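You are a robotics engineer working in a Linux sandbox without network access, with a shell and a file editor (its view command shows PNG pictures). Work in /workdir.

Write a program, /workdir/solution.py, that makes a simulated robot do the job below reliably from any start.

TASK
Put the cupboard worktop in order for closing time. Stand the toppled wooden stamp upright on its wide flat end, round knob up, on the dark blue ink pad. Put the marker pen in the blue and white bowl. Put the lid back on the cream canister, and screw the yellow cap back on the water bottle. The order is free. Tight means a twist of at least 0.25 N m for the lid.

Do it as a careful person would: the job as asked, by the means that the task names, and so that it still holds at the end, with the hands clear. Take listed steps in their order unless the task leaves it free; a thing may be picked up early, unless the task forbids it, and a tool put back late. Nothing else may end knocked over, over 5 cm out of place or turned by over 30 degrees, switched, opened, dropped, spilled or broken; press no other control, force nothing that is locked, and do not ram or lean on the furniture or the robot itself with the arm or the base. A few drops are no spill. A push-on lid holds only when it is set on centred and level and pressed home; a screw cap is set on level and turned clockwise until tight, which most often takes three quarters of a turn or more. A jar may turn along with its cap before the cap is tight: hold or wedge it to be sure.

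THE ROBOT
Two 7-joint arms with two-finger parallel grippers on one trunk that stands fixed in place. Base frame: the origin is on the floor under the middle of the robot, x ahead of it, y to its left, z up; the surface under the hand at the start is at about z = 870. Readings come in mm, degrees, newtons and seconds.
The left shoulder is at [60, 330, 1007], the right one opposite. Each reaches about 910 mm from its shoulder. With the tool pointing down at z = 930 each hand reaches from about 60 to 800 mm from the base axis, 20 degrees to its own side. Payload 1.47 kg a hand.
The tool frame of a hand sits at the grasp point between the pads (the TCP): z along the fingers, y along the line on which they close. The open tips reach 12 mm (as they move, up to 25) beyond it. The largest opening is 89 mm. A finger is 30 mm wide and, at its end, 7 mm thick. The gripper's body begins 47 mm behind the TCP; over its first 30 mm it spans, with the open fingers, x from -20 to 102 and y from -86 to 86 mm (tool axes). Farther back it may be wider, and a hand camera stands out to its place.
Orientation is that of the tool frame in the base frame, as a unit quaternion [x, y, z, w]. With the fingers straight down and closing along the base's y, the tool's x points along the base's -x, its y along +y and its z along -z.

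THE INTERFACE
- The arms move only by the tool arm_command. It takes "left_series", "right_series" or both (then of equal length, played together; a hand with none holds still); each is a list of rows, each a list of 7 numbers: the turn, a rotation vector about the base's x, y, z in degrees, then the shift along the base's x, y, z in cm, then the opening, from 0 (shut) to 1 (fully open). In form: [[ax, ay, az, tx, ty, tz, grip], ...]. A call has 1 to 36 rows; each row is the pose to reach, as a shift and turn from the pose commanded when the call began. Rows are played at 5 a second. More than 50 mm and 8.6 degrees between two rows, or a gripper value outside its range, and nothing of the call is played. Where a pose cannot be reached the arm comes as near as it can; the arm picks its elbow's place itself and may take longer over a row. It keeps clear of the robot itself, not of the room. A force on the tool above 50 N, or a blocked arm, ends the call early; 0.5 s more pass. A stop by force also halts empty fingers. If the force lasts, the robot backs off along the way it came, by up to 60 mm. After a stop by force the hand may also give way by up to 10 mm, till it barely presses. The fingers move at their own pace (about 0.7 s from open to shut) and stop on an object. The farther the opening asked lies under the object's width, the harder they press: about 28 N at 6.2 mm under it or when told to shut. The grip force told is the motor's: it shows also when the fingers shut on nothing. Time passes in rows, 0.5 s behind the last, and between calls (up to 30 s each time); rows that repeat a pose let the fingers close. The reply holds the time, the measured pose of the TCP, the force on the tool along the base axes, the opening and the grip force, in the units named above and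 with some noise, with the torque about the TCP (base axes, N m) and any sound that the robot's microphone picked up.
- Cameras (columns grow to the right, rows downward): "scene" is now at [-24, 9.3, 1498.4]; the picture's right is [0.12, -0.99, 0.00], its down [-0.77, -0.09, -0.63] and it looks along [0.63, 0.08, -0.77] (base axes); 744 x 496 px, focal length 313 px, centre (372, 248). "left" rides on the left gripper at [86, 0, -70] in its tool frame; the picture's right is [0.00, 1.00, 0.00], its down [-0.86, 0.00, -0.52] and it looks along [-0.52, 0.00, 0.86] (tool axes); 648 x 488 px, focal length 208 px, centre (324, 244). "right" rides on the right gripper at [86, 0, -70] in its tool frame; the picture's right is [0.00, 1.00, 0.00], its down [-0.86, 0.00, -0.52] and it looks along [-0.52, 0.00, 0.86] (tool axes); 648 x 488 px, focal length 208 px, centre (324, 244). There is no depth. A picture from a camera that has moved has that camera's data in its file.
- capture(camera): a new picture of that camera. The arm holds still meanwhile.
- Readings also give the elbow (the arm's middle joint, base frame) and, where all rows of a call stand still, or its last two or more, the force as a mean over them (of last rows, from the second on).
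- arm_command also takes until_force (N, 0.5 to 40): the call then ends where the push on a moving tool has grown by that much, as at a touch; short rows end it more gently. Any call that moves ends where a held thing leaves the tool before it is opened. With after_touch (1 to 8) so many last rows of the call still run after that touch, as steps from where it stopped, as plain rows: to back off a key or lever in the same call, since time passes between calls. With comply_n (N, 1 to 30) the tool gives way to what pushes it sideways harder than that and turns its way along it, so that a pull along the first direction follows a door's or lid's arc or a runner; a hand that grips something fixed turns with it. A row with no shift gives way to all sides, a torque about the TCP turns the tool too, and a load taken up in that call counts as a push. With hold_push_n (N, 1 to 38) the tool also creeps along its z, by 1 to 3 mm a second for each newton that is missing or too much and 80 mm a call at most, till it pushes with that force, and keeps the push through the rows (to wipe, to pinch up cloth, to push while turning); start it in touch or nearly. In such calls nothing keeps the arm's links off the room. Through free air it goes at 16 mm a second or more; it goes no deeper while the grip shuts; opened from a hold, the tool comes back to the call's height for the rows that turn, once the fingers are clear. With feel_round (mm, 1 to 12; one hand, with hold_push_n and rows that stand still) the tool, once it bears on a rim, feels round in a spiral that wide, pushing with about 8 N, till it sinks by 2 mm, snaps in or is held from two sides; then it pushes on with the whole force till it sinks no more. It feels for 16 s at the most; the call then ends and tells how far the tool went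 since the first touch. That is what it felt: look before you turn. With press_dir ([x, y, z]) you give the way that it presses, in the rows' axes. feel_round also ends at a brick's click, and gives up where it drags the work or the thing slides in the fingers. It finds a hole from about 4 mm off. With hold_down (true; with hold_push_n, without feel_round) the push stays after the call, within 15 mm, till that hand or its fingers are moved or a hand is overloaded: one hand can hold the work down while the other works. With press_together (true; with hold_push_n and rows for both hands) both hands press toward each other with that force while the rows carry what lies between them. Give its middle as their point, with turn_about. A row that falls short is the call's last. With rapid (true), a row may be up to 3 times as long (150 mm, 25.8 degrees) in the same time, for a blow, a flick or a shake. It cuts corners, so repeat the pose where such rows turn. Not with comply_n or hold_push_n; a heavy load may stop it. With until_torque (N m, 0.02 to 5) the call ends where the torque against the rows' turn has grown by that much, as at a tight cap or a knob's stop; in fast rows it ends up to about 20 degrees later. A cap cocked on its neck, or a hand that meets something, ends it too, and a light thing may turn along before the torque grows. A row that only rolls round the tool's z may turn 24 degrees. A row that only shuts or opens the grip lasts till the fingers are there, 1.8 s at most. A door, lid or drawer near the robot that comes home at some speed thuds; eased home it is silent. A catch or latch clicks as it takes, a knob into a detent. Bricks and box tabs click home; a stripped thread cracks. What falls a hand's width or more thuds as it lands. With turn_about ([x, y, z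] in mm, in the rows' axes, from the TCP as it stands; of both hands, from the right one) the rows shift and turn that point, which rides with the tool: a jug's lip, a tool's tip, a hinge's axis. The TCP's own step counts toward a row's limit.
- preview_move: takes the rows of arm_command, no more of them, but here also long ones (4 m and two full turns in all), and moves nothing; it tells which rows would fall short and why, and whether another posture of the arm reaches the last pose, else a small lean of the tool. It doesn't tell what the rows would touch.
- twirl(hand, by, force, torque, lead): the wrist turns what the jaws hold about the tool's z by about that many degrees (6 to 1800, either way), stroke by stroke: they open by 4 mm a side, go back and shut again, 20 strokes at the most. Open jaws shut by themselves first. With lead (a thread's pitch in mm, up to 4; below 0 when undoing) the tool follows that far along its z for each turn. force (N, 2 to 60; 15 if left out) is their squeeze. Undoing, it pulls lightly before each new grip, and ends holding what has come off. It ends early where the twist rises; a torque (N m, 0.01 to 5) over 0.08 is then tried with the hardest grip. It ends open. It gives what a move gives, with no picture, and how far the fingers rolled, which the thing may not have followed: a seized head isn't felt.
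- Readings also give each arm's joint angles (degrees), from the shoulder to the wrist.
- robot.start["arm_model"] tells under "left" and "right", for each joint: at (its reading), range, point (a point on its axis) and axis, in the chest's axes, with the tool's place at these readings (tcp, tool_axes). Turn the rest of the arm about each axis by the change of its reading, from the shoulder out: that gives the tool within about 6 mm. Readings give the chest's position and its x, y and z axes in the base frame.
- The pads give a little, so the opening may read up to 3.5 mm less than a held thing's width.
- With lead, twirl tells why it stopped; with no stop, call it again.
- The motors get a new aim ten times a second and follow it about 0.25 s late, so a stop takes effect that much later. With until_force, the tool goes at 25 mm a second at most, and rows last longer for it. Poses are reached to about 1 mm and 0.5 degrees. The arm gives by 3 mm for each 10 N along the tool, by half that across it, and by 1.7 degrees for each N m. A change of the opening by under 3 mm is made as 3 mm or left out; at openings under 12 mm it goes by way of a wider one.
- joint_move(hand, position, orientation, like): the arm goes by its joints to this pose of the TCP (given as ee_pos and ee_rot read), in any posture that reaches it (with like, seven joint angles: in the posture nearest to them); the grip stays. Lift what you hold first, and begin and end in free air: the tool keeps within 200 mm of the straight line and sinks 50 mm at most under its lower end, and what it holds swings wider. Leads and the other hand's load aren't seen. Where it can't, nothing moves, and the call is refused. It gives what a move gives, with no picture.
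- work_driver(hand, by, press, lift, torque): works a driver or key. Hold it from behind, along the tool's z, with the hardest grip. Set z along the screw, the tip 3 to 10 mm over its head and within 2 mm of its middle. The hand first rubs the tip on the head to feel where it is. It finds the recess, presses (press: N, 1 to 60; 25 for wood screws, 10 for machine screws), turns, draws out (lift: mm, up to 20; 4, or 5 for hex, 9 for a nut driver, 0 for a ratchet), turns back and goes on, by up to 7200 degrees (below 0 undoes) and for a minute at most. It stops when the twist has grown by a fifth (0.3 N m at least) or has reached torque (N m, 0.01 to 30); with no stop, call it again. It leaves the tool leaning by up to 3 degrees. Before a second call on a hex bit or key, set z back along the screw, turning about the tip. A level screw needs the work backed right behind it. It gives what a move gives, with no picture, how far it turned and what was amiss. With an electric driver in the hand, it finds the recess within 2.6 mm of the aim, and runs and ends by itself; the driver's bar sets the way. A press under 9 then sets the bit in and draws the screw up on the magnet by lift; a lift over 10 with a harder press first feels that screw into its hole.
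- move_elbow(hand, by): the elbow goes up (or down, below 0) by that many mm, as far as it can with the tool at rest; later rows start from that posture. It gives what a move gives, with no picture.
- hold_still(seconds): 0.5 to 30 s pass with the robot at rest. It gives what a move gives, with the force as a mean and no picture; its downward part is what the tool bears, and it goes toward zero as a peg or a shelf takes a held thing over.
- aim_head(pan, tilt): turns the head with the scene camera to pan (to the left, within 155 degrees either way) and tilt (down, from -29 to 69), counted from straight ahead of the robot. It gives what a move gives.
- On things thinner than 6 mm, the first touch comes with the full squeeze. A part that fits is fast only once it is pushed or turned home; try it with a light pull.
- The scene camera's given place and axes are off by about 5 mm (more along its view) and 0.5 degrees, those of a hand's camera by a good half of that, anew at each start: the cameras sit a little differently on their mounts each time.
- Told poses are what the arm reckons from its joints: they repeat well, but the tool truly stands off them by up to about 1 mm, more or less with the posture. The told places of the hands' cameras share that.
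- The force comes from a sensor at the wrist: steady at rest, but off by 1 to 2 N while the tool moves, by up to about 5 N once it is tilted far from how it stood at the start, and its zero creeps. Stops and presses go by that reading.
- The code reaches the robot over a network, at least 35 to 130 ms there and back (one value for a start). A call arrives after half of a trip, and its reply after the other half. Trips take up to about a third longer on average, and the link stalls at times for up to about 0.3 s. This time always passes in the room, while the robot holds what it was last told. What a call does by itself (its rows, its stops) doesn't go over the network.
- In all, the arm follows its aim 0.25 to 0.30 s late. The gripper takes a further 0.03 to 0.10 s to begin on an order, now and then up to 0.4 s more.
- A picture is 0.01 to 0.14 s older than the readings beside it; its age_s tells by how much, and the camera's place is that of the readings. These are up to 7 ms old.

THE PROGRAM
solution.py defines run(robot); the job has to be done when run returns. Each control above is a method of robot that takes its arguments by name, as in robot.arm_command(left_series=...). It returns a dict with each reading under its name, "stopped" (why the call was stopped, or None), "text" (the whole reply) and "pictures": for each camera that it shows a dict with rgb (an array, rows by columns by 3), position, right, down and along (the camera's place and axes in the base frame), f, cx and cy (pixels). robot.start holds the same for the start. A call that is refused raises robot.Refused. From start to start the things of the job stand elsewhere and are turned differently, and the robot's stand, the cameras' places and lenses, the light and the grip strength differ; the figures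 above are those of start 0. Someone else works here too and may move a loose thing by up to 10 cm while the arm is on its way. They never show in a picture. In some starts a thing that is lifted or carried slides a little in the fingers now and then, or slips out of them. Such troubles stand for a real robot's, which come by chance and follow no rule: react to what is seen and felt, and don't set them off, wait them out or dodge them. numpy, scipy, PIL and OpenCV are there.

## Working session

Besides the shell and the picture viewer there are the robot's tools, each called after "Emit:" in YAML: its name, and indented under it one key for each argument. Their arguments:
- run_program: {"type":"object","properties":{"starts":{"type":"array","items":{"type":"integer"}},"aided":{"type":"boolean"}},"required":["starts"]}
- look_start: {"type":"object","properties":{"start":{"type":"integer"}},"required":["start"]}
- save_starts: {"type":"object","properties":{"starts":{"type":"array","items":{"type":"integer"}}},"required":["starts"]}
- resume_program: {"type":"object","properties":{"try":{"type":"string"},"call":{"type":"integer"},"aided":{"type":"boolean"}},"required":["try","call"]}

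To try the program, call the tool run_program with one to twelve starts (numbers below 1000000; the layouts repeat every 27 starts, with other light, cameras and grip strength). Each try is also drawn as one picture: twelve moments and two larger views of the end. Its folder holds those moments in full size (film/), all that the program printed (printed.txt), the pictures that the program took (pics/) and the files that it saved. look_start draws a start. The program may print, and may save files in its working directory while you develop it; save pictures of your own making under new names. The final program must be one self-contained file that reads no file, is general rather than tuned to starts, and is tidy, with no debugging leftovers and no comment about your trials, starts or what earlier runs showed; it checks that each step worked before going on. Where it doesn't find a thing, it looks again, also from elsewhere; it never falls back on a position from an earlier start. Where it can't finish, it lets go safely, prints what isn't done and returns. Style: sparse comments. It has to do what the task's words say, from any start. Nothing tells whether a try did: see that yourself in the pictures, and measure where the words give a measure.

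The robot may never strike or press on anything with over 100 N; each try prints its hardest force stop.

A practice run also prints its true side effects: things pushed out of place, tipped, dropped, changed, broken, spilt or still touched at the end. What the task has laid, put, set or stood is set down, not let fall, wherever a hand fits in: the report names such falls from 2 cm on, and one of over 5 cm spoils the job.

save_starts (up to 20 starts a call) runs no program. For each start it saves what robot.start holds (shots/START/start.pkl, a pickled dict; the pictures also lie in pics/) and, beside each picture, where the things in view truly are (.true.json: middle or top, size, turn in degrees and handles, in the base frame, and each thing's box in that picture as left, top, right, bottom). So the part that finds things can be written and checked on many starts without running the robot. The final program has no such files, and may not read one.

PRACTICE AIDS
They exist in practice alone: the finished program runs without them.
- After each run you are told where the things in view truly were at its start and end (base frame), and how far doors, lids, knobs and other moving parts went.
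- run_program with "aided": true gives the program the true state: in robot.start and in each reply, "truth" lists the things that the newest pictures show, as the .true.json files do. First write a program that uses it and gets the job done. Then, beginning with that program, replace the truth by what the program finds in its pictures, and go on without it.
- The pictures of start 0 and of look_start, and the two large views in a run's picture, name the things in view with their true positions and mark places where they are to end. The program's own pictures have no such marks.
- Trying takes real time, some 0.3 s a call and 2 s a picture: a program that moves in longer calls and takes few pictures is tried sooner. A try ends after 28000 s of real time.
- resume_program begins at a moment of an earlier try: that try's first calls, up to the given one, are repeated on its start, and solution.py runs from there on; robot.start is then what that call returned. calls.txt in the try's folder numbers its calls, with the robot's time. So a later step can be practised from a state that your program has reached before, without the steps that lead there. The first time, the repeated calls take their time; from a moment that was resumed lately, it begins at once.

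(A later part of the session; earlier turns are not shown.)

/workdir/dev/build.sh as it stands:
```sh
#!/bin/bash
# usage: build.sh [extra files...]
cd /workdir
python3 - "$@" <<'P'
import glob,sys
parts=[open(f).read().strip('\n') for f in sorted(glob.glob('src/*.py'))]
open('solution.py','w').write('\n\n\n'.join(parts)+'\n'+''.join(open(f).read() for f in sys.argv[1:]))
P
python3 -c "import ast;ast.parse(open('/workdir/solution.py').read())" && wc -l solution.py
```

View /workdir/runs/039_start201/film.png

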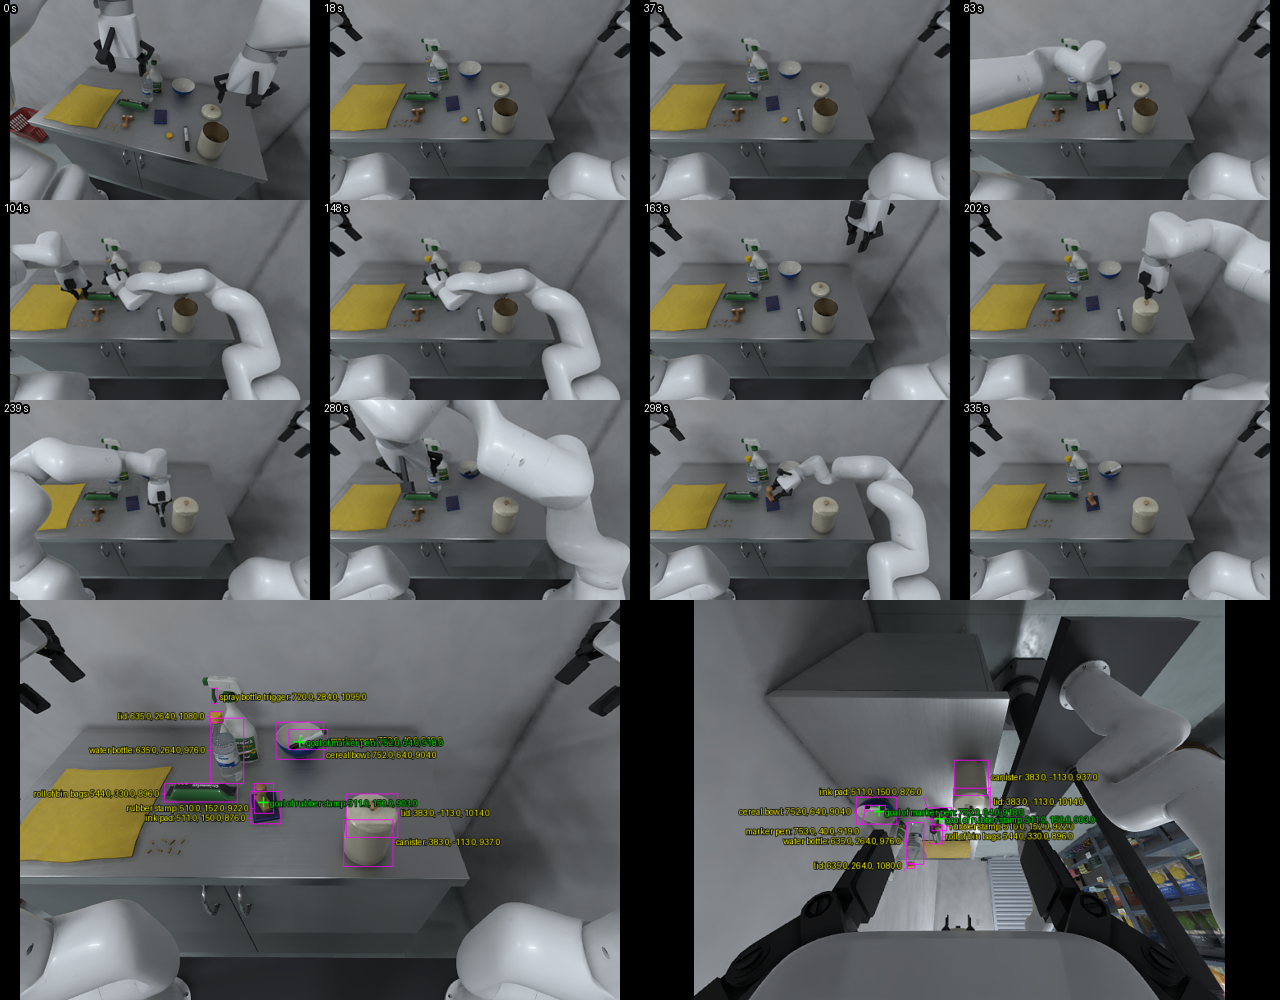

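```bash
cd /workdir && dev/build.sh && python3 dev/unused.py && cp solution.py /tmp/sol_v040.py && md5sum solution.py
```

```text
1832 solution.py
local support row
local support row
def __call__
def __matmul__
def __init__
def __init__
def __init__
def __init__
name row 342
name row 352
long []
['print(f"The {name} is laid out in a clear place first.")', 'print(f"Trouble: {trouble}.")', 'print(f"Not done: the {name} is not {wanted}.")']
24cd6c365e5c1c8fb224397f8816d640  solution.py
```

Emit:
run_program:
  starts: [300,301,302,303,304,305,306,307,308,309,310,311]

```text
start 300: the program ran to its end; ended at 421 s after 184 calls; force stops 0; side effects: none; picture: runs/040_start300/film.png
truly, at the start (base frame, mm): rubber stamp middle [419.0, 215.0, 886.0], turned 100.0 degrees; ink pad middle [359.0, 12.0, 876.0], turned -50.0 degrees; water bottle middle [653.0, -247.0, 976.0], turned -4.0 degrees; canister middle [418.0, -375.0, 937.0], turned 94.0 degrees; marker pen middle [610.0, -132.0, 879.0], turned 38.0 degrees; cereal bowl middle [799.0, -210.0, 904.0], turned 89.0 degrees; spray bottle trigger middle [720.0, 4.0, 1095.0], turned to -0.0 degrees (shut 0.0, open 20.0); lid middle [400.0, -202.0, 876.0], turned 90.0 degrees; spray bottle middle [720.0, -32.0, 1005.0], turned -90.0 degrees; roll of bin bags middle [544.0, 230.0, 896.0], turned 90.0 degrees; lid middle [620.0, -402.0, 892.0], turned 90.0 degrees; sev crumb middle [394.0, 270.0, 872.0], turned 149.0 degrees; sev crumb middle [369.0, 268.0, 872.0], turned 180.0 degrees
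truly, at the end (base frame, mm): rubber stamp middle [359.0, 13.0, 922.0], turned 40.0 degrees; ink pad middle [359.0, 12.0, 876.0], turned -50.0 degrees; water bottle middle [653.0, -247.0, 976.0], turned -3.0 degrees; canister middle [419.0, -375.0, 937.0], turned 94.0 degrees; marker pen middle [816.0, -194.0, 919.0], turned 47.0 degrees; cereal bowl middle [799.0, -210.0, 904.0], turned 89.0 degrees; lid middle [418.0, -374.0, 1014.0], turned 90.0 degrees; lid middle [653.0, -247.0, 1080.0], turned -178.0 degrees; microfibre cloth middle [499.0, 521.0, 873.0], its own corners [[673.0, 361.0, 873.0], [658.0, 684.0, 873.0], [335.0, 675.0, 874.0], [350.0, 352.0, 873.0]], 100% lying open; roll of bin bags middle [544.0, 230.0, 896.0], turned 90.0 degrees
truly, parts that move: spray bottle trigger turns from 0 (shut) to 20 (open) degrees: -0 at the start, -0 to -0 on the way, -0 at the end; right store cupboard door turns from 0 (shut) to 108 (open) degrees: 0 at the start, 0 to 0 on the way, 0 at the end
Trouble: the fingers did not get round the pen.

start 301: the program ran to its end; ended at 311 s after 158 calls; force stops 0; side effects: none; picture: runs/040_start301/film.png
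truly, at the start (base frame, mm): rubber stamp middle [369.0, 265.0, 886.0], turned 100.0 degrees; ink pad middle [299.0, 173.0, 876.0], turned 81.0 degrees; water bottle middle [496.0, 124.0, 976.0], turned -143.0 degrees; canister middle [409.0, -346.0, 937.0], turned -143.0 degrees; marker pen middle [403.0, -97.0, 879.0], turned 174.0 degrees; cereal bowl middle [737.0, -90.0, 904.0], turned -79.0 degrees; lid middle [392.0, -50.0, 876.0], turned 90.0 degrees; lid middle [612.0, -250.0, 892.0], turned 90.0 degrees
truly, at the end (base frame, mm): rubber stamp middle [298.0, 175.0, 922.0], turned 31.0 degrees; ink pad middle [299.0, 173.0, 876.0], turned 81.0 degrees; water bottle middle [496.0, 125.0, 976.0], turned -143.0 degrees; canister middle [410.0, -346.0, 937.0], turned -143.0 degrees; marker pen middle [746.0, -70.0, 919.0], turned -120.0 degrees; cereal bowl middle [737.0, -90.0, 904.0], turned -79.0 degrees; lid middle [410.0, -346.0, 1014.0], turned 90.0 degrees; lid middle [496.0, 125.0, 1080.0], turned -163.0 degrees; roll of bin bags middle [494.0, 280.0, 896.0], turned 90.0 degrees; microfibre cloth middle [449.0, 571.0, 873.0], its own corners [[623.0, 410.0, 873.0], [608.0, 734.0, 873.0], [285.0, 725.0, 874.0], [300.0, 402.0, 873.0]], 100% lying open; spray bottle trigger middle [712.0, 157.0, 1095.0], turned to -0.0 degrees (shut 0.0, open 20.0)
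truly, parts that move: spray bottle trigger turns from 0 (shut) to 20 (open) degrees: -0 at the start, -0 to -0 on the way, -0 at the end; right store cupboard door turns from 0 (shut) to 108 (open) degrees: 0 at the start, 0 to 0 on the way, 0 at the end

start 302: the program ran to its end; ended at 342 s after 158 calls; force stops 0; side effects: none; picture: runs/040_start302/film.png
truly, at the start (base frame, mm): rubber stamp middle [369.0, 315.0, 886.0], turned 100.0 degrees; ink pad middle [359.0, 210.0, 876.0], turned 96.0 degrees; water bottle middle [520.0, 66.0, 976.0], turned -118.0 degrees; canister middle [427.0, -253.0, 937.0], turned 131.0 degrees; marker pen middle [274.0, -32.0, 879.0], turned -73.0 degrees; cereal bowl middle [696.0, 52.0, 904.0], turned 121.0 degrees; spray bottle trigger middle [670.0, 271.0, 1095.0], turned to -0.0 degrees (shut 0.0, open 20.0); lid middle [350.0, 64.0, 876.0], turned 90.0 degrees; roll of bin bags middle [494.0, 330.0, 896.0], turned 90.0 degrees; spray bottle middle [670.0, 235.0, 1005.0], turned -90.0 degrees
truly, at the end (base frame, mm): rubber stamp middle [359.0, 211.0, 922.0], turned 6.0 degrees; ink pad middle [359.0, 210.0, 876.0], turned 96.0 degrees; water bottle middle [519.0, 66.0, 976.0], turned -122.0 degrees; canister middle [428.0, -253.0, 937.0], turned 131.0 degrees; marker pen middle [708.0, 71.0, 919.0], turned 60.0 degrees; cereal bowl middle [696.0, 52.0, 904.0], turned 121.0 degrees; lid middle [428.0, -253.0, 1013.0], turned 75.0 degrees; spray bottle trigger middle [670.0, 271.0, 1095.0], turned to -0.0 degrees (shut 0.0, open 20.0); roll of bin bags middle [494.0, 330.0, 896.0], turned 90.0 degrees; lid middle [519.0, 66.0, 1080.0], turned -160.0 degrees; spray bottle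 middle [670.0, 235.0, 1005.0], turned -90.0 degrees; microfibre cloth middle [449.0, 621.0, 873.0], its own corners [[623.0, 461.0, 873.0], [608.0, 784.0, 873.0], [285.0, 775.0, 874.0], [300.0, 452.0, 873.0]], 100% lying open
truly, parts that move: spray bottle trigger turns from 0 (shut) to 20 (open) degrees: -0 at the start, -0 to -0 on the way, -0 at the end; right store cupboard door turns from 0 (shut) to 108 (open) degrees: 0 at the start, 0 to 0 on the way, 0 at the end

start 303: the program ran to its end; ended at 335 s after 159 calls; force stops 0; side effects: none; picture: runs/040_start303/film.png
truly, at the start (base frame, mm): rubber stamp middle [369.0, 265.0, 886.0], turned 100.0 degrees; ink pad middle [449.0, 82.0, 876.0], turned 11.0 degrees; water bottle middle [546.0, -30.0, 976.0], turned 37.0 degrees; canister middle [302.0, -160.0, 937.0], turned 86.0 degrees; marker pen middle [366.0, 4.0, 879.0], turned -9.0 degrees; cereal bowl middle [702.0, -63.0, 904.0], turned -8.0 degrees; roll of bin bags middle [494.0, 280.0, 896.0], turned 90.0 degrees; spray bottle trigger middle [740.0, 157.0, 1095.0], turned to -0.0 degrees (shut 0.0, open 20.0); lid middle [420.0, -50.0, 876.0], turned 90.0 degrees
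truly, at the end (base frame, mm): rubber stamp middle [449.0, 82.0, 922.0], turned -159.0 degrees; ink pad middle [449.0, 82.0, 876.0], turned 11.0 degrees; water bottle middle [545.0, -30.0, 976.0], turned 36.0 degrees; canister middle [302.0, -160.0, 937.0], turned 86.0 degrees; marker pen middle [712.0, -46.0, 921.0], turned 59.0 degrees; cereal bowl middle [702.0, -63.0, 904.0], turned -8.0 degrees; lid middle [303.0, -160.0, 1014.0], turned 105.0 degrees; roll of bin bags middle [494.0, 280.0, 896.0], turned 90.0 degrees; microfibre cloth middle [449.0, 571.0, 873.0], its own corners [[623.0, 410.0, 873.0], [608.0, 734.0, 873.0], [285.0, 725.0, 874.0], [300.0, 402.0, 873.0]], 100% lying open
truly, parts that move: spray bottle trigger turns from 0 (shut) to 20 (open) degrees: -0 at the start, -0 to -0 on the way, -0 at the end; right store cupboard door turns from 0 (shut) to 108 (open) degrees: 0 at the start, 0 to 0 on the way, 0 at the end

start 304: the program ran to its end; ended at 413 s after 199 calls; force stops 0; side effects: none; picture: runs/040_start304/film.png
truly, at the start (base frame, mm): rubber stamp middle [369.0, 265.0, 886.0], turned 100.0 degrees; ink pad middle [425.0, 48.0, 876.0], turned 73.0 degrees; water bottle middle [609.0, 110.0, 976.0], turned -5.0 degrees; canister middle [419.0, -227.0, 937.0], turned -152.0 degrees; marker pen middle [491.0, -102.0, 879.0], turned 2.0 degrees; cereal bowl middle [698.0, -49.0, 904.0], turned -105.0 degrees; lid middle [445.0, -50.0, 876.0], turned 90.0 degrees
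truly, at the end (base frame, mm): rubber stamp middle [426.0, 48.0, 922.0], turned 53.0 degrees; ink pad middle [425.0, 48.0, 876.0], turned 73.0 degrees; water bottle middle [609.0, 110.0, 976.0], turned -5.0 degrees; canister middle [419.0, -227.0, 937.0], turned -152.0 degrees; marker pen middle [702.0, -27.0, 919.0], turned -105.0 degrees; cereal bowl middle [698.0, -49.0, 904.0], turned -105.0 degrees; lid middle [419.0, -227.0, 1013.0], turned 105.0 degrees; roll of bin bags middle [494.0, 280.0, 896.0], turned 90.0 degrees; lid middle [609.0, 110.0, 1080.0], turned -117.0 degrees; microfibre cloth middle [449.0, 571.0, 873.0], its own corners [[623.0, 410.0, 873.0], [608.0, 734.0, 873.0], [285.0, 725.0, 874.0], [300.0, 402.0, 873.0]], 100% lying open
truly, parts that move: spray bottle trigger turns from 0 (shut) to 20 (open) degrees: -0 at the start, -0 to -0 on the way, -0 at the end; right store cupboard door turns from 0 (shut) to 108 (open) degrees: 0 at the start, 0 to 0 on the way, 0 at the end
Trouble: the fingers did not get round the pen.

start 305: the program ran to its end; ended at 496 s after 232 calls; force stops 0; side effects: none; picture: runs/040_start305/film.png
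truly, at the start (base frame, mm): rubber stamp middle [423.0, 263.0, 886.0], turned 105.0 degrees; ink pad middle [396.0, 200.0, 876.0], turned 6.0 degrees; water bottle middle [387.0, 53.0, 976.0], turned -58.0 degrees; canister middle [426.0, -306.0, 937.0], turned -148.0 degrees; marker pen middle [447.0, -113.0, 879.0], turned -90.0 degrees; cereal bowl middle [644.0, -27.0, 904.0], turned -92.0 degrees; spray bottle trigger middle [674.0, 157.0, 1095.0], turned to -0.0 degrees (shut 0.0, open 20.0); lid middle [354.0, -50.0, 876.0], turned 90.0 degrees; spray bottle middle [674.0, 121.0, 1005.0], turned -90.0 degrees; roll of bin bags middle [544.0, 280.0, 896.0], turned 90.0 degrees
truly, at the end (base frame, mm): rubber stamp middle [388.0, 199.0, 922.0], turned -172.0 degrees; ink pad middle [386.0, 199.0, 876.0], turned 7.0 degrees; water bottle middle [386.0, 52.0, 976.0], turned -56.0 degrees; canister middle [427.0, -306.0, 937.0], turned -148.0 degrees; marker pen middle [661.0, -13.0, 919.0], turned 44.0 degrees; cereal bowl middle [644.0, -27.0, 904.0], turned -91.0 degrees; lid middle [427.0, -306.0, 1014.0], turned 90.0 degrees; spray bottle trigger middle [674.0, 157.0, 1095.0], turned to -0.0 degrees (shut 0.0, open 20.0); lid middle [386.0, 52.0, 1080.0], turned -43.0 degrees; roll of bin bags middle [544.0, 280.0, 896.0], turned 90.0 degrees; microfibre cloth middle [499.0, 571.0, 873.0], its own corners [[673.0, 410.0, 873.0], [658.0, 734.0, 873.0], [335.0, 725.0, 874.0], [350.0, 402.0, 873.0]], 100% lying open
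truly, parts that move: spray bottle trigger turns from 0 (shut) to 20 (open) degrees: -0 at the start, -0 to -0 on the way, -0 at the end; right store cupboard door turns from 0 (shut) to 108 (open) degrees: 0 at the start, 0 to 0 on the way, 0 at the end
Trouble: the stamp slipped out of the fingers.
The stamp is laid out in a clear place first.

start 306: the program ran to its end; ended at 383 s after 178 calls; force stops 0; side effects: none; picture: runs/040_start306/film.png
truly, at the start (base frame, mm): rubber stamp middle [464.0, 308.0, 886.0], turned 28.0 degrees; ink pad middle [400.0, 198.0, 876.0], turned 45.0 degrees; water bottle middle [547.0, 75.0, 976.0], turned 55.0 degrees; canister middle [358.0, -178.0, 937.0], turned -165.0 degrees; marker pen middle [361.0, -94.0, 879.0], turned -1.0 degrees; cereal bowl middle [803.0, -69.0, 904.0], turned -18.0 degrees; lid middle [400.0, 0.0, 876.0], turned 90.0 degrees; spray bottle trigger middle [720.0, 207.0, 1095.0], turned to -0.0 degrees (shut 0.0, open 20.0); roll of bin bags middle [544.0, 280.0, 896.0], turned 90.0 degrees
truly, at the end (base frame, mm): rubber stamp middle [399.0, 197.0, 922.0], turned 174.0 degrees; ink pad middle [400.0, 198.0, 876.0], turned 45.0 degrees; water bottle middle [547.0, 75.0, 976.0], turned 55.0 degrees; canister middle [359.0, -178.0, 937.0], turned -165.0 degrees; marker pen middle [820.0, -55.0, 919.0], turned 44.0 degrees; cereal bowl middle [803.0, -69.0, 904.0], turned -18.0 degrees; lid middle [359.0, -178.0, 1013.0], turned 101.0 degrees; spray bottle trigger middle [720.0, 207.0, 1095.0], turned to -0.0 degrees (shut 0.0, open 20.0); lid middle [547.0, 75.0, 1080.0], turned 167.0 degrees; roll of bin bags middle [544.0, 280.0, 896.0], turned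 90.0 degrees; microfibre cloth middle [499.0, 571.0, 873.0], its own corners [[673.0, 411.0, 873.0], [658.0, 734.0, 873.0], [335.0, 725.0, 874.0], [350.0, 402.0, 873.0]], 100% lying open
truly, parts that move: spray bottle trigger turns from 0 (shut) to 20 (open) degrees: -0 at the start, -0 to -0 on the way, -0 at the end; right store cupboard door turns from 0 (shut) to 108 (open) degrees: 0 at the start, 0 to 0 on the way, 0 at the end
Trouble: the pen is not where it was.

start 307: the program ran to its end; ended at 337 s after 161 calls; force stops 0; side effects: none; picture: runs/040_start307/film.png
truly, at the start (base frame, mm): rubber stamp middle [319.0, 215.0, 886.0], turned 100.0 degrees; ink pad middle [303.0, -7.0, 876.0], turned -93.0 degrees; water bottle middle [498.0, 7.0, 976.0], turned -40.0 degrees; canister middle [333.0, -329.0, 937.0], turned -159.0 degrees; marker pen middle [452.0, -98.0, 879.0], turned 34.0 degrees; cereal bowl middle [672.0, -125.0, 904.0], turned 83.0 degrees; lid middle [350.0, -100.0, 876.0], turned 90.0 degrees; spray bottle trigger middle [670.0, 107.0, 1095.0], turned to -0.0 degrees (shut 0.0, open 20.0); roll of bin bags middle [444.0, 230.0, 896.0], turned 90.0 degrees; sev crumb middle [294.0, 270.0, 872.0], turned 149.0 degrees; sev crumb middle [269.0, 268.0, 872.0], turned 180.0 degrees; lid middle [570.0, -300.0, 892.0], turned 90.0 degrees; sev crumb middle [270.0, 293.0, 872.0], turned -114.0 degrees; sev crumb middle [266.0, 317.0, 872.0], turned 147.0 degrees; spray bottle middle [670.0, 71.0, 1005.0], turned -90.0 degrees
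truly, at the end (base frame, mm): rubber stamp middle [303.0, -8.0, 922.0], turned 48.0 degrees; ink pad middle [303.0, -7.0, 876.0], turned -93.0 degrees; water bottle middle [498.0, 7.0, 976.0], turned -35.0 degrees; canister middle [334.0, -329.0, 937.0], turned -159.0 degrees; marker pen middle [683.0, -106.0, 919.0], turned 60.0 degrees; cereal bowl middle [672.0, -125.0, 904.0], turned 83.0 degrees; lid middle [334.0, -329.0, 1013.0], turned 89.0 degrees; microfibre cloth middle [399.0, 521.0, 873.0], its own corners [[573.0, 361.0, 873.0], [558.0, 684.0, 873.0], [235.0, 675.0, 874.0], [250.0, 352.0, 873.0]], 100% lying open; roll of bin bags middle [444.0, 230.0, 896.0], turned 90.0 degrees; spray bottle trigger middle [670.0, 107.0, 1095.0], turned to -0.0 degrees (shut 0.0, open 20.0)
truly, parts that move: spray bottle trigger turns from 0 (shut) to 20 (open) degrees: -0 at the start, -0 to -0 on the way, -0 at the end; right store cupboard door turns from 0 (shut) to 108 (open) degrees: 0 at the start, 0 to 0 on the way, 0 at the end

start 308: the program ran to its end; ended at 317 s after 156 calls; force stops 0; side effects: none; picture: runs/040_start308/film.png
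truly, at the start (base frame, mm): rubber stamp middle [397.0, 257.0, 886.0], turned 142.0 degrees; ink pad middle [395.0, 185.0, 876.0], turned -159.0 degrees; water bottle middle [511.0, -27.0, 976.0], turned 25.0 degrees; canister middle [477.0, -393.0, 937.0], turned -82.0 degrees; marker pen middle [350.0, -159.0, 879.0], turned -65.0 degrees; cereal bowl middle [735.0, -190.0, 904.0], turned -87.0 degrees; spray bottle trigger middle [670.0, 190.0, 1095.0], turned to -0.0 degrees (shut 0.0, open 20.0); spray bottle middle [670.0, 154.0, 1005.0], turned -90.0 degrees; lid middle [350.0, -17.0, 876.0], turned 90.0 degrees; roll of bin bags middle [494.0, 230.0, 896.0], turned 90.0 degrees; sev crumb middle [346.0, 245.0, 872.0], turned 157.0 degrees; sev crumb middle [314.0, 244.0, 872.0], turned 168.0 degrees; sev crumb middle [344.0, 270.0, 872.0], turned 149.0 degrees; lid middle [570.0, -217.0, 892.0], turned 90.0 degrees; sev crumb middle [319.0, 268.0, 872.0], turned 180.0 degrees
truly, at the end (base frame, mm): rubber stamp middle [395.0, 187.0, 922.0], turned -159.0 degrees; ink pad middle [395.0, 185.0, 876.0], turned -159.0 degrees; water bottle middle [511.0, -26.0, 976.0], turned 25.0 degrees; canister middle [478.0, -393.0, 937.0], turned -82.0 degrees; marker pen middle [748.0, -172.0, 919.0], turned 60.0 degrees; cereal bowl middle [735.0, -190.0, 904.0], turned -87.0 degrees; lid middle [478.0, -394.0, 1014.0], turned 75.0 degrees; spray bottle trigger middle [670.0, 190.0, 1095.0], turned to -0.0 degrees (shut 0.0, open 20.0); microfibre cloth middle [449.0, 521.0, 873.0], its own corners [[623.0, 361.0, 873.0], [608.0, 684.0, 873.0], [285.0, 675.0, 874.0], [300.0, 352.0, 873.0]], 100% lying open; roll of bin bags middle [494.0, 230.0, 896.0],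 turned 90.0 degrees; lid middle [511.0, -26.0, 1080.0], turned -159.0 degrees
truly, parts that move: spray bottle trigger turns from 0 (shut) to 20 (open) degrees: -0 at the start, -0 to -0 on the way, -0 at the end; right store cupboard door turns from 0 (shut) to 108 (open) degrees: 0 at the start, 0 to 0 on the way, 0 at the end

start 309: the program ran to its end; ended at 360 s after 169 calls; force stops 0; side effects: none; picture: runs/040_start309/film.png
truly, at the start (base frame, mm): rubber stamp middle [419.0, 315.0, 886.0], turned 100.0 degrees; ink pad middle [511.0, 150.0, 876.0], turned -167.0 degrees; water bottle middle [635.0, 263.0, 976.0], turned -113.0 degrees; canister middle [382.0, -114.0, 937.0], turned 111.0 degrees; marker pen middle [405.0, -7.0, 879.0], turned -168.0 degrees; cereal bowl middle [752.0, 64.0, 904.0], turned 69.0 degrees; lid middle [400.0, 77.0, 876.0], turned 90.0 degrees; lid middle [620.0, -123.0, 892.0], turned 90.0 degrees; sev crumb middle [370.0, 367.0, 872.0], turned 180.0 degrees; sev crumb middle [394.0, 370.0, 872.0], turned 149.0 degrees; sev crumb middle [370.0, 393.0, 872.0], turned -114.0 degrees; roll of bin bags middle [544.0, 330.0, 896.0], turned 90.0 degrees; spray bottle trigger middle [720.0, 284.0, 1095.0], turned to -0.0 degrees (shut 0.0, open 20.0); sev crumb middle [366.0, 417.0, 872.0], turned 147.0 degrees
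truly, at the end (base frame, mm): rubber stamp middle [512.0, 151.0, 922.0], turned 23.0 degrees; ink pad middle [511.0, 150.0, 876.0], turned -167.0 degrees; water bottle middle [635.0, 264.0, 976.0], turned -113.0 degrees; canister middle [383.0, -113.0, 937.0], turned 111.0 degrees; marker pen middle [753.0, 41.0, 919.0], turned 90.0 degrees; cereal bowl middle [752.0, 64.0, 904.0], turned 69.0 degrees; lid middle [635.0, 264.0, 1080.0], turned 49.0 degrees; spray bottle trigger middle [720.0, 284.0, 1095.0], turned to -0.0 degrees (shut 0.0, open 20.0); lid middle [383.0, -113.0, 1014.0], turned 105.0 degrees; roll of bin bags middle [544.0, 330.0, 896.0], turned 90.0 degrees
truly, parts that move: spray bottle trigger turns from 0 (shut) to 20 (open) degrees: -0 at the start, -0 to -0 on the way, -0 at the end; right store cupboard door turns from 0 (shut) to 108 (open) degrees: 0 at the start, 0 to 0 on the way, 0 at the end

start 310: the program ran to its end; ended at 343 s after 164 calls; force stops 0; side effects: none; picture: runs/040_start310/film.png
truly, at the start (base frame, mm): rubber stamp middle [419.0, 215.0, 886.0], turned 100.0 degrees; ink pad middle [410.0, 81.0, 876.0], turned 91.0 degrees; water bottle middle [578.0, -11.0, 976.0], turned -115.0 degrees; canister middle [447.0, -387.0, 937.0], turned 88.0 degrees; marker pen middle [452.0, -168.0, 879.0], turned 93.0 degrees; cereal bowl middle [726.0, -62.0, 904.0], turned 9.0 degrees; lid middle [400.0, -14.0, 876.0], turned 90.0 degrees; roll of bin bags middle [544.0, 230.0, 896.0], turned 90.0 degrees
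truly, at the end (base frame, mm): rubber stamp middle [411.0, 81.0, 922.0], turned 0.0 degrees; ink pad middle [410.0, 81.0, 876.0], turned 91.0 degrees; water bottle middle [578.0, -11.0, 976.0], turned -113.0 degrees; canister middle [448.0, -386.0, 937.0], turned 88.0 degrees; marker pen middle [737.0, -41.0, 919.0], turned -120.0 degrees; cereal bowl middle [726.0, -62.0, 904.0], turned 9.0 degrees; lid middle [449.0, -386.0, 1014.0], turned 75.0 degrees; spray bottle trigger middle [720.0, 192.0, 1095.0], turned to -0.0 degrees (shut 0.0, open 20.0); microfibre cloth middle [499.0, 521.0, 873.0], its own corners [[673.0, 361.0, 873.0], [658.0, 684.0, 873.0], [335.0, 675.0, 874.0], [350.0, 352.0, 873.0]], 100% lying open; roll of bin bags middle [544.0, 230.0, 896.0], turned 90.0 degrees
truly, parts that move: spray bottle trigger turns from 0 (shut) to 20 (open) degrees: -0 at the start, -0 to -0 on the way, -0 at the end; right store cupboard door turns from 0 (shut) to 108 (open) degrees: 0 at the start, 0 to 0 on the way, 0 at the end

start 311: the program ran to its end; ended at 346 s after 160 calls; force stops 0; side effects: none; picture: runs/040_start311/film.png
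truly, at the start (base frame, mm): rubber stamp middle [369.0, 265.0, 886.0], turned 100.0 degrees; ink pad middle [362.0, 188.0, 876.0], turned -77.0 degrees; water bottle middle [443.0, 31.0, 976.0], turned -56.0 degrees; canister middle [299.0, -108.0, 937.0], turned 163.0 degrees; marker pen middle [538.0, 15.0, 879.0], turned -111.0 degrees; cereal bowl middle [697.0, 17.0, 904.0], turned -168.0 degrees; lid middle [350.0, 43.0, 876.0], turned 90.0 degrees; lid middle [570.0, -157.0, 892.0], turned 90.0 degrees; spray bottle trigger middle [670.0, 249.0, 1095.0], turned to -0.0 degrees (shut 0.0, open 20.0)
truly, at the end (base frame, mm): rubber stamp middle [362.0, 189.0, 922.0], turned -167.0 degrees; ink pad middle [362.0, 188.0, 876.0], turned -77.0 degrees; water bottle middle [443.0, 31.0, 976.0], turned -56.0 degrees; canister middle [299.0, -108.0, 937.0], turned 163.0 degrees; marker pen middle [699.0, -6.0, 919.0], turned 92.0 degrees; cereal bowl middle [697.0, 17.0, 904.0], turned -168.0 degrees; spray bottle trigger middle [670.0, 249.0, 1095.0], turned to -0.0 degrees (shut 0.0, open 20.0); roll of bin bags middle [494.0, 280.0, 896.0], turned 90.0 degrees; lid middle [299.0, -108.0, 1013.0], turned 105.0 degrees; microfibre cloth middle [449.0, 571.0, 873.0], its own corners [[623.0, 410.0, 873.0], [608.0, 734.0, 873.0], [285.0, 725.0, 874.0], [300.0, 402.0, 873.0]], 100% lying open; lid middle [443.0, 31.0, 1080.0], turned 103.0 degrees; spray bottle middle [670.0, 213.0, 1005.0], turned -90.0 degrees
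truly, parts that move: spray bottle trigger turns from 0 (shut) to 20 (open) degrees: -0 at the start, -0 to -0 on the way, -0 at the end; right store cupboard door turns from 0 (shut) to 108 (open) degrees: 0 at the start, 0 to 0 on the way, 0 at the end
```

```bash
cd /workdir && cat > dev/ends.py <<'E'
import sys,glob,cv2,numpy as np
ims=[]
for d in sorted(glob.glob(f'/workdir/runs/{sys.argv[1]}_*')):
    f=sorted(glob.glob(d+'/pics/*_scene.png'))[-1]
    im=cv2.imread(f)[85:345,215:555]; im=cv2.resize(im,None,fx=1.25,fy=1.25,interpolation=cv2.INTER_CUBIC)
    cv2.putText(im,d.split('_start')[1],(5,20),0,0.7,(0,0,255),2); ims.append(im)
while len(ims)%3: ims.append(ims[0]*0)
cv2.imwrite('/tmp/m.png',np.vstack([np.hstack(ims[i:i+3]) for i in range(0,len(ims),3)]))
E
python3 dev/ends.py 040; for s in 300 303 307; do grep -n "twirl" runs/040_start$s/calls.txt | cut -c1-260; done; cat runs/040_start307/printed.txt
```

```text
47:47 134.0 s twirl
48:48 131.1 s twirl
52:52 134.0 s twirl
```

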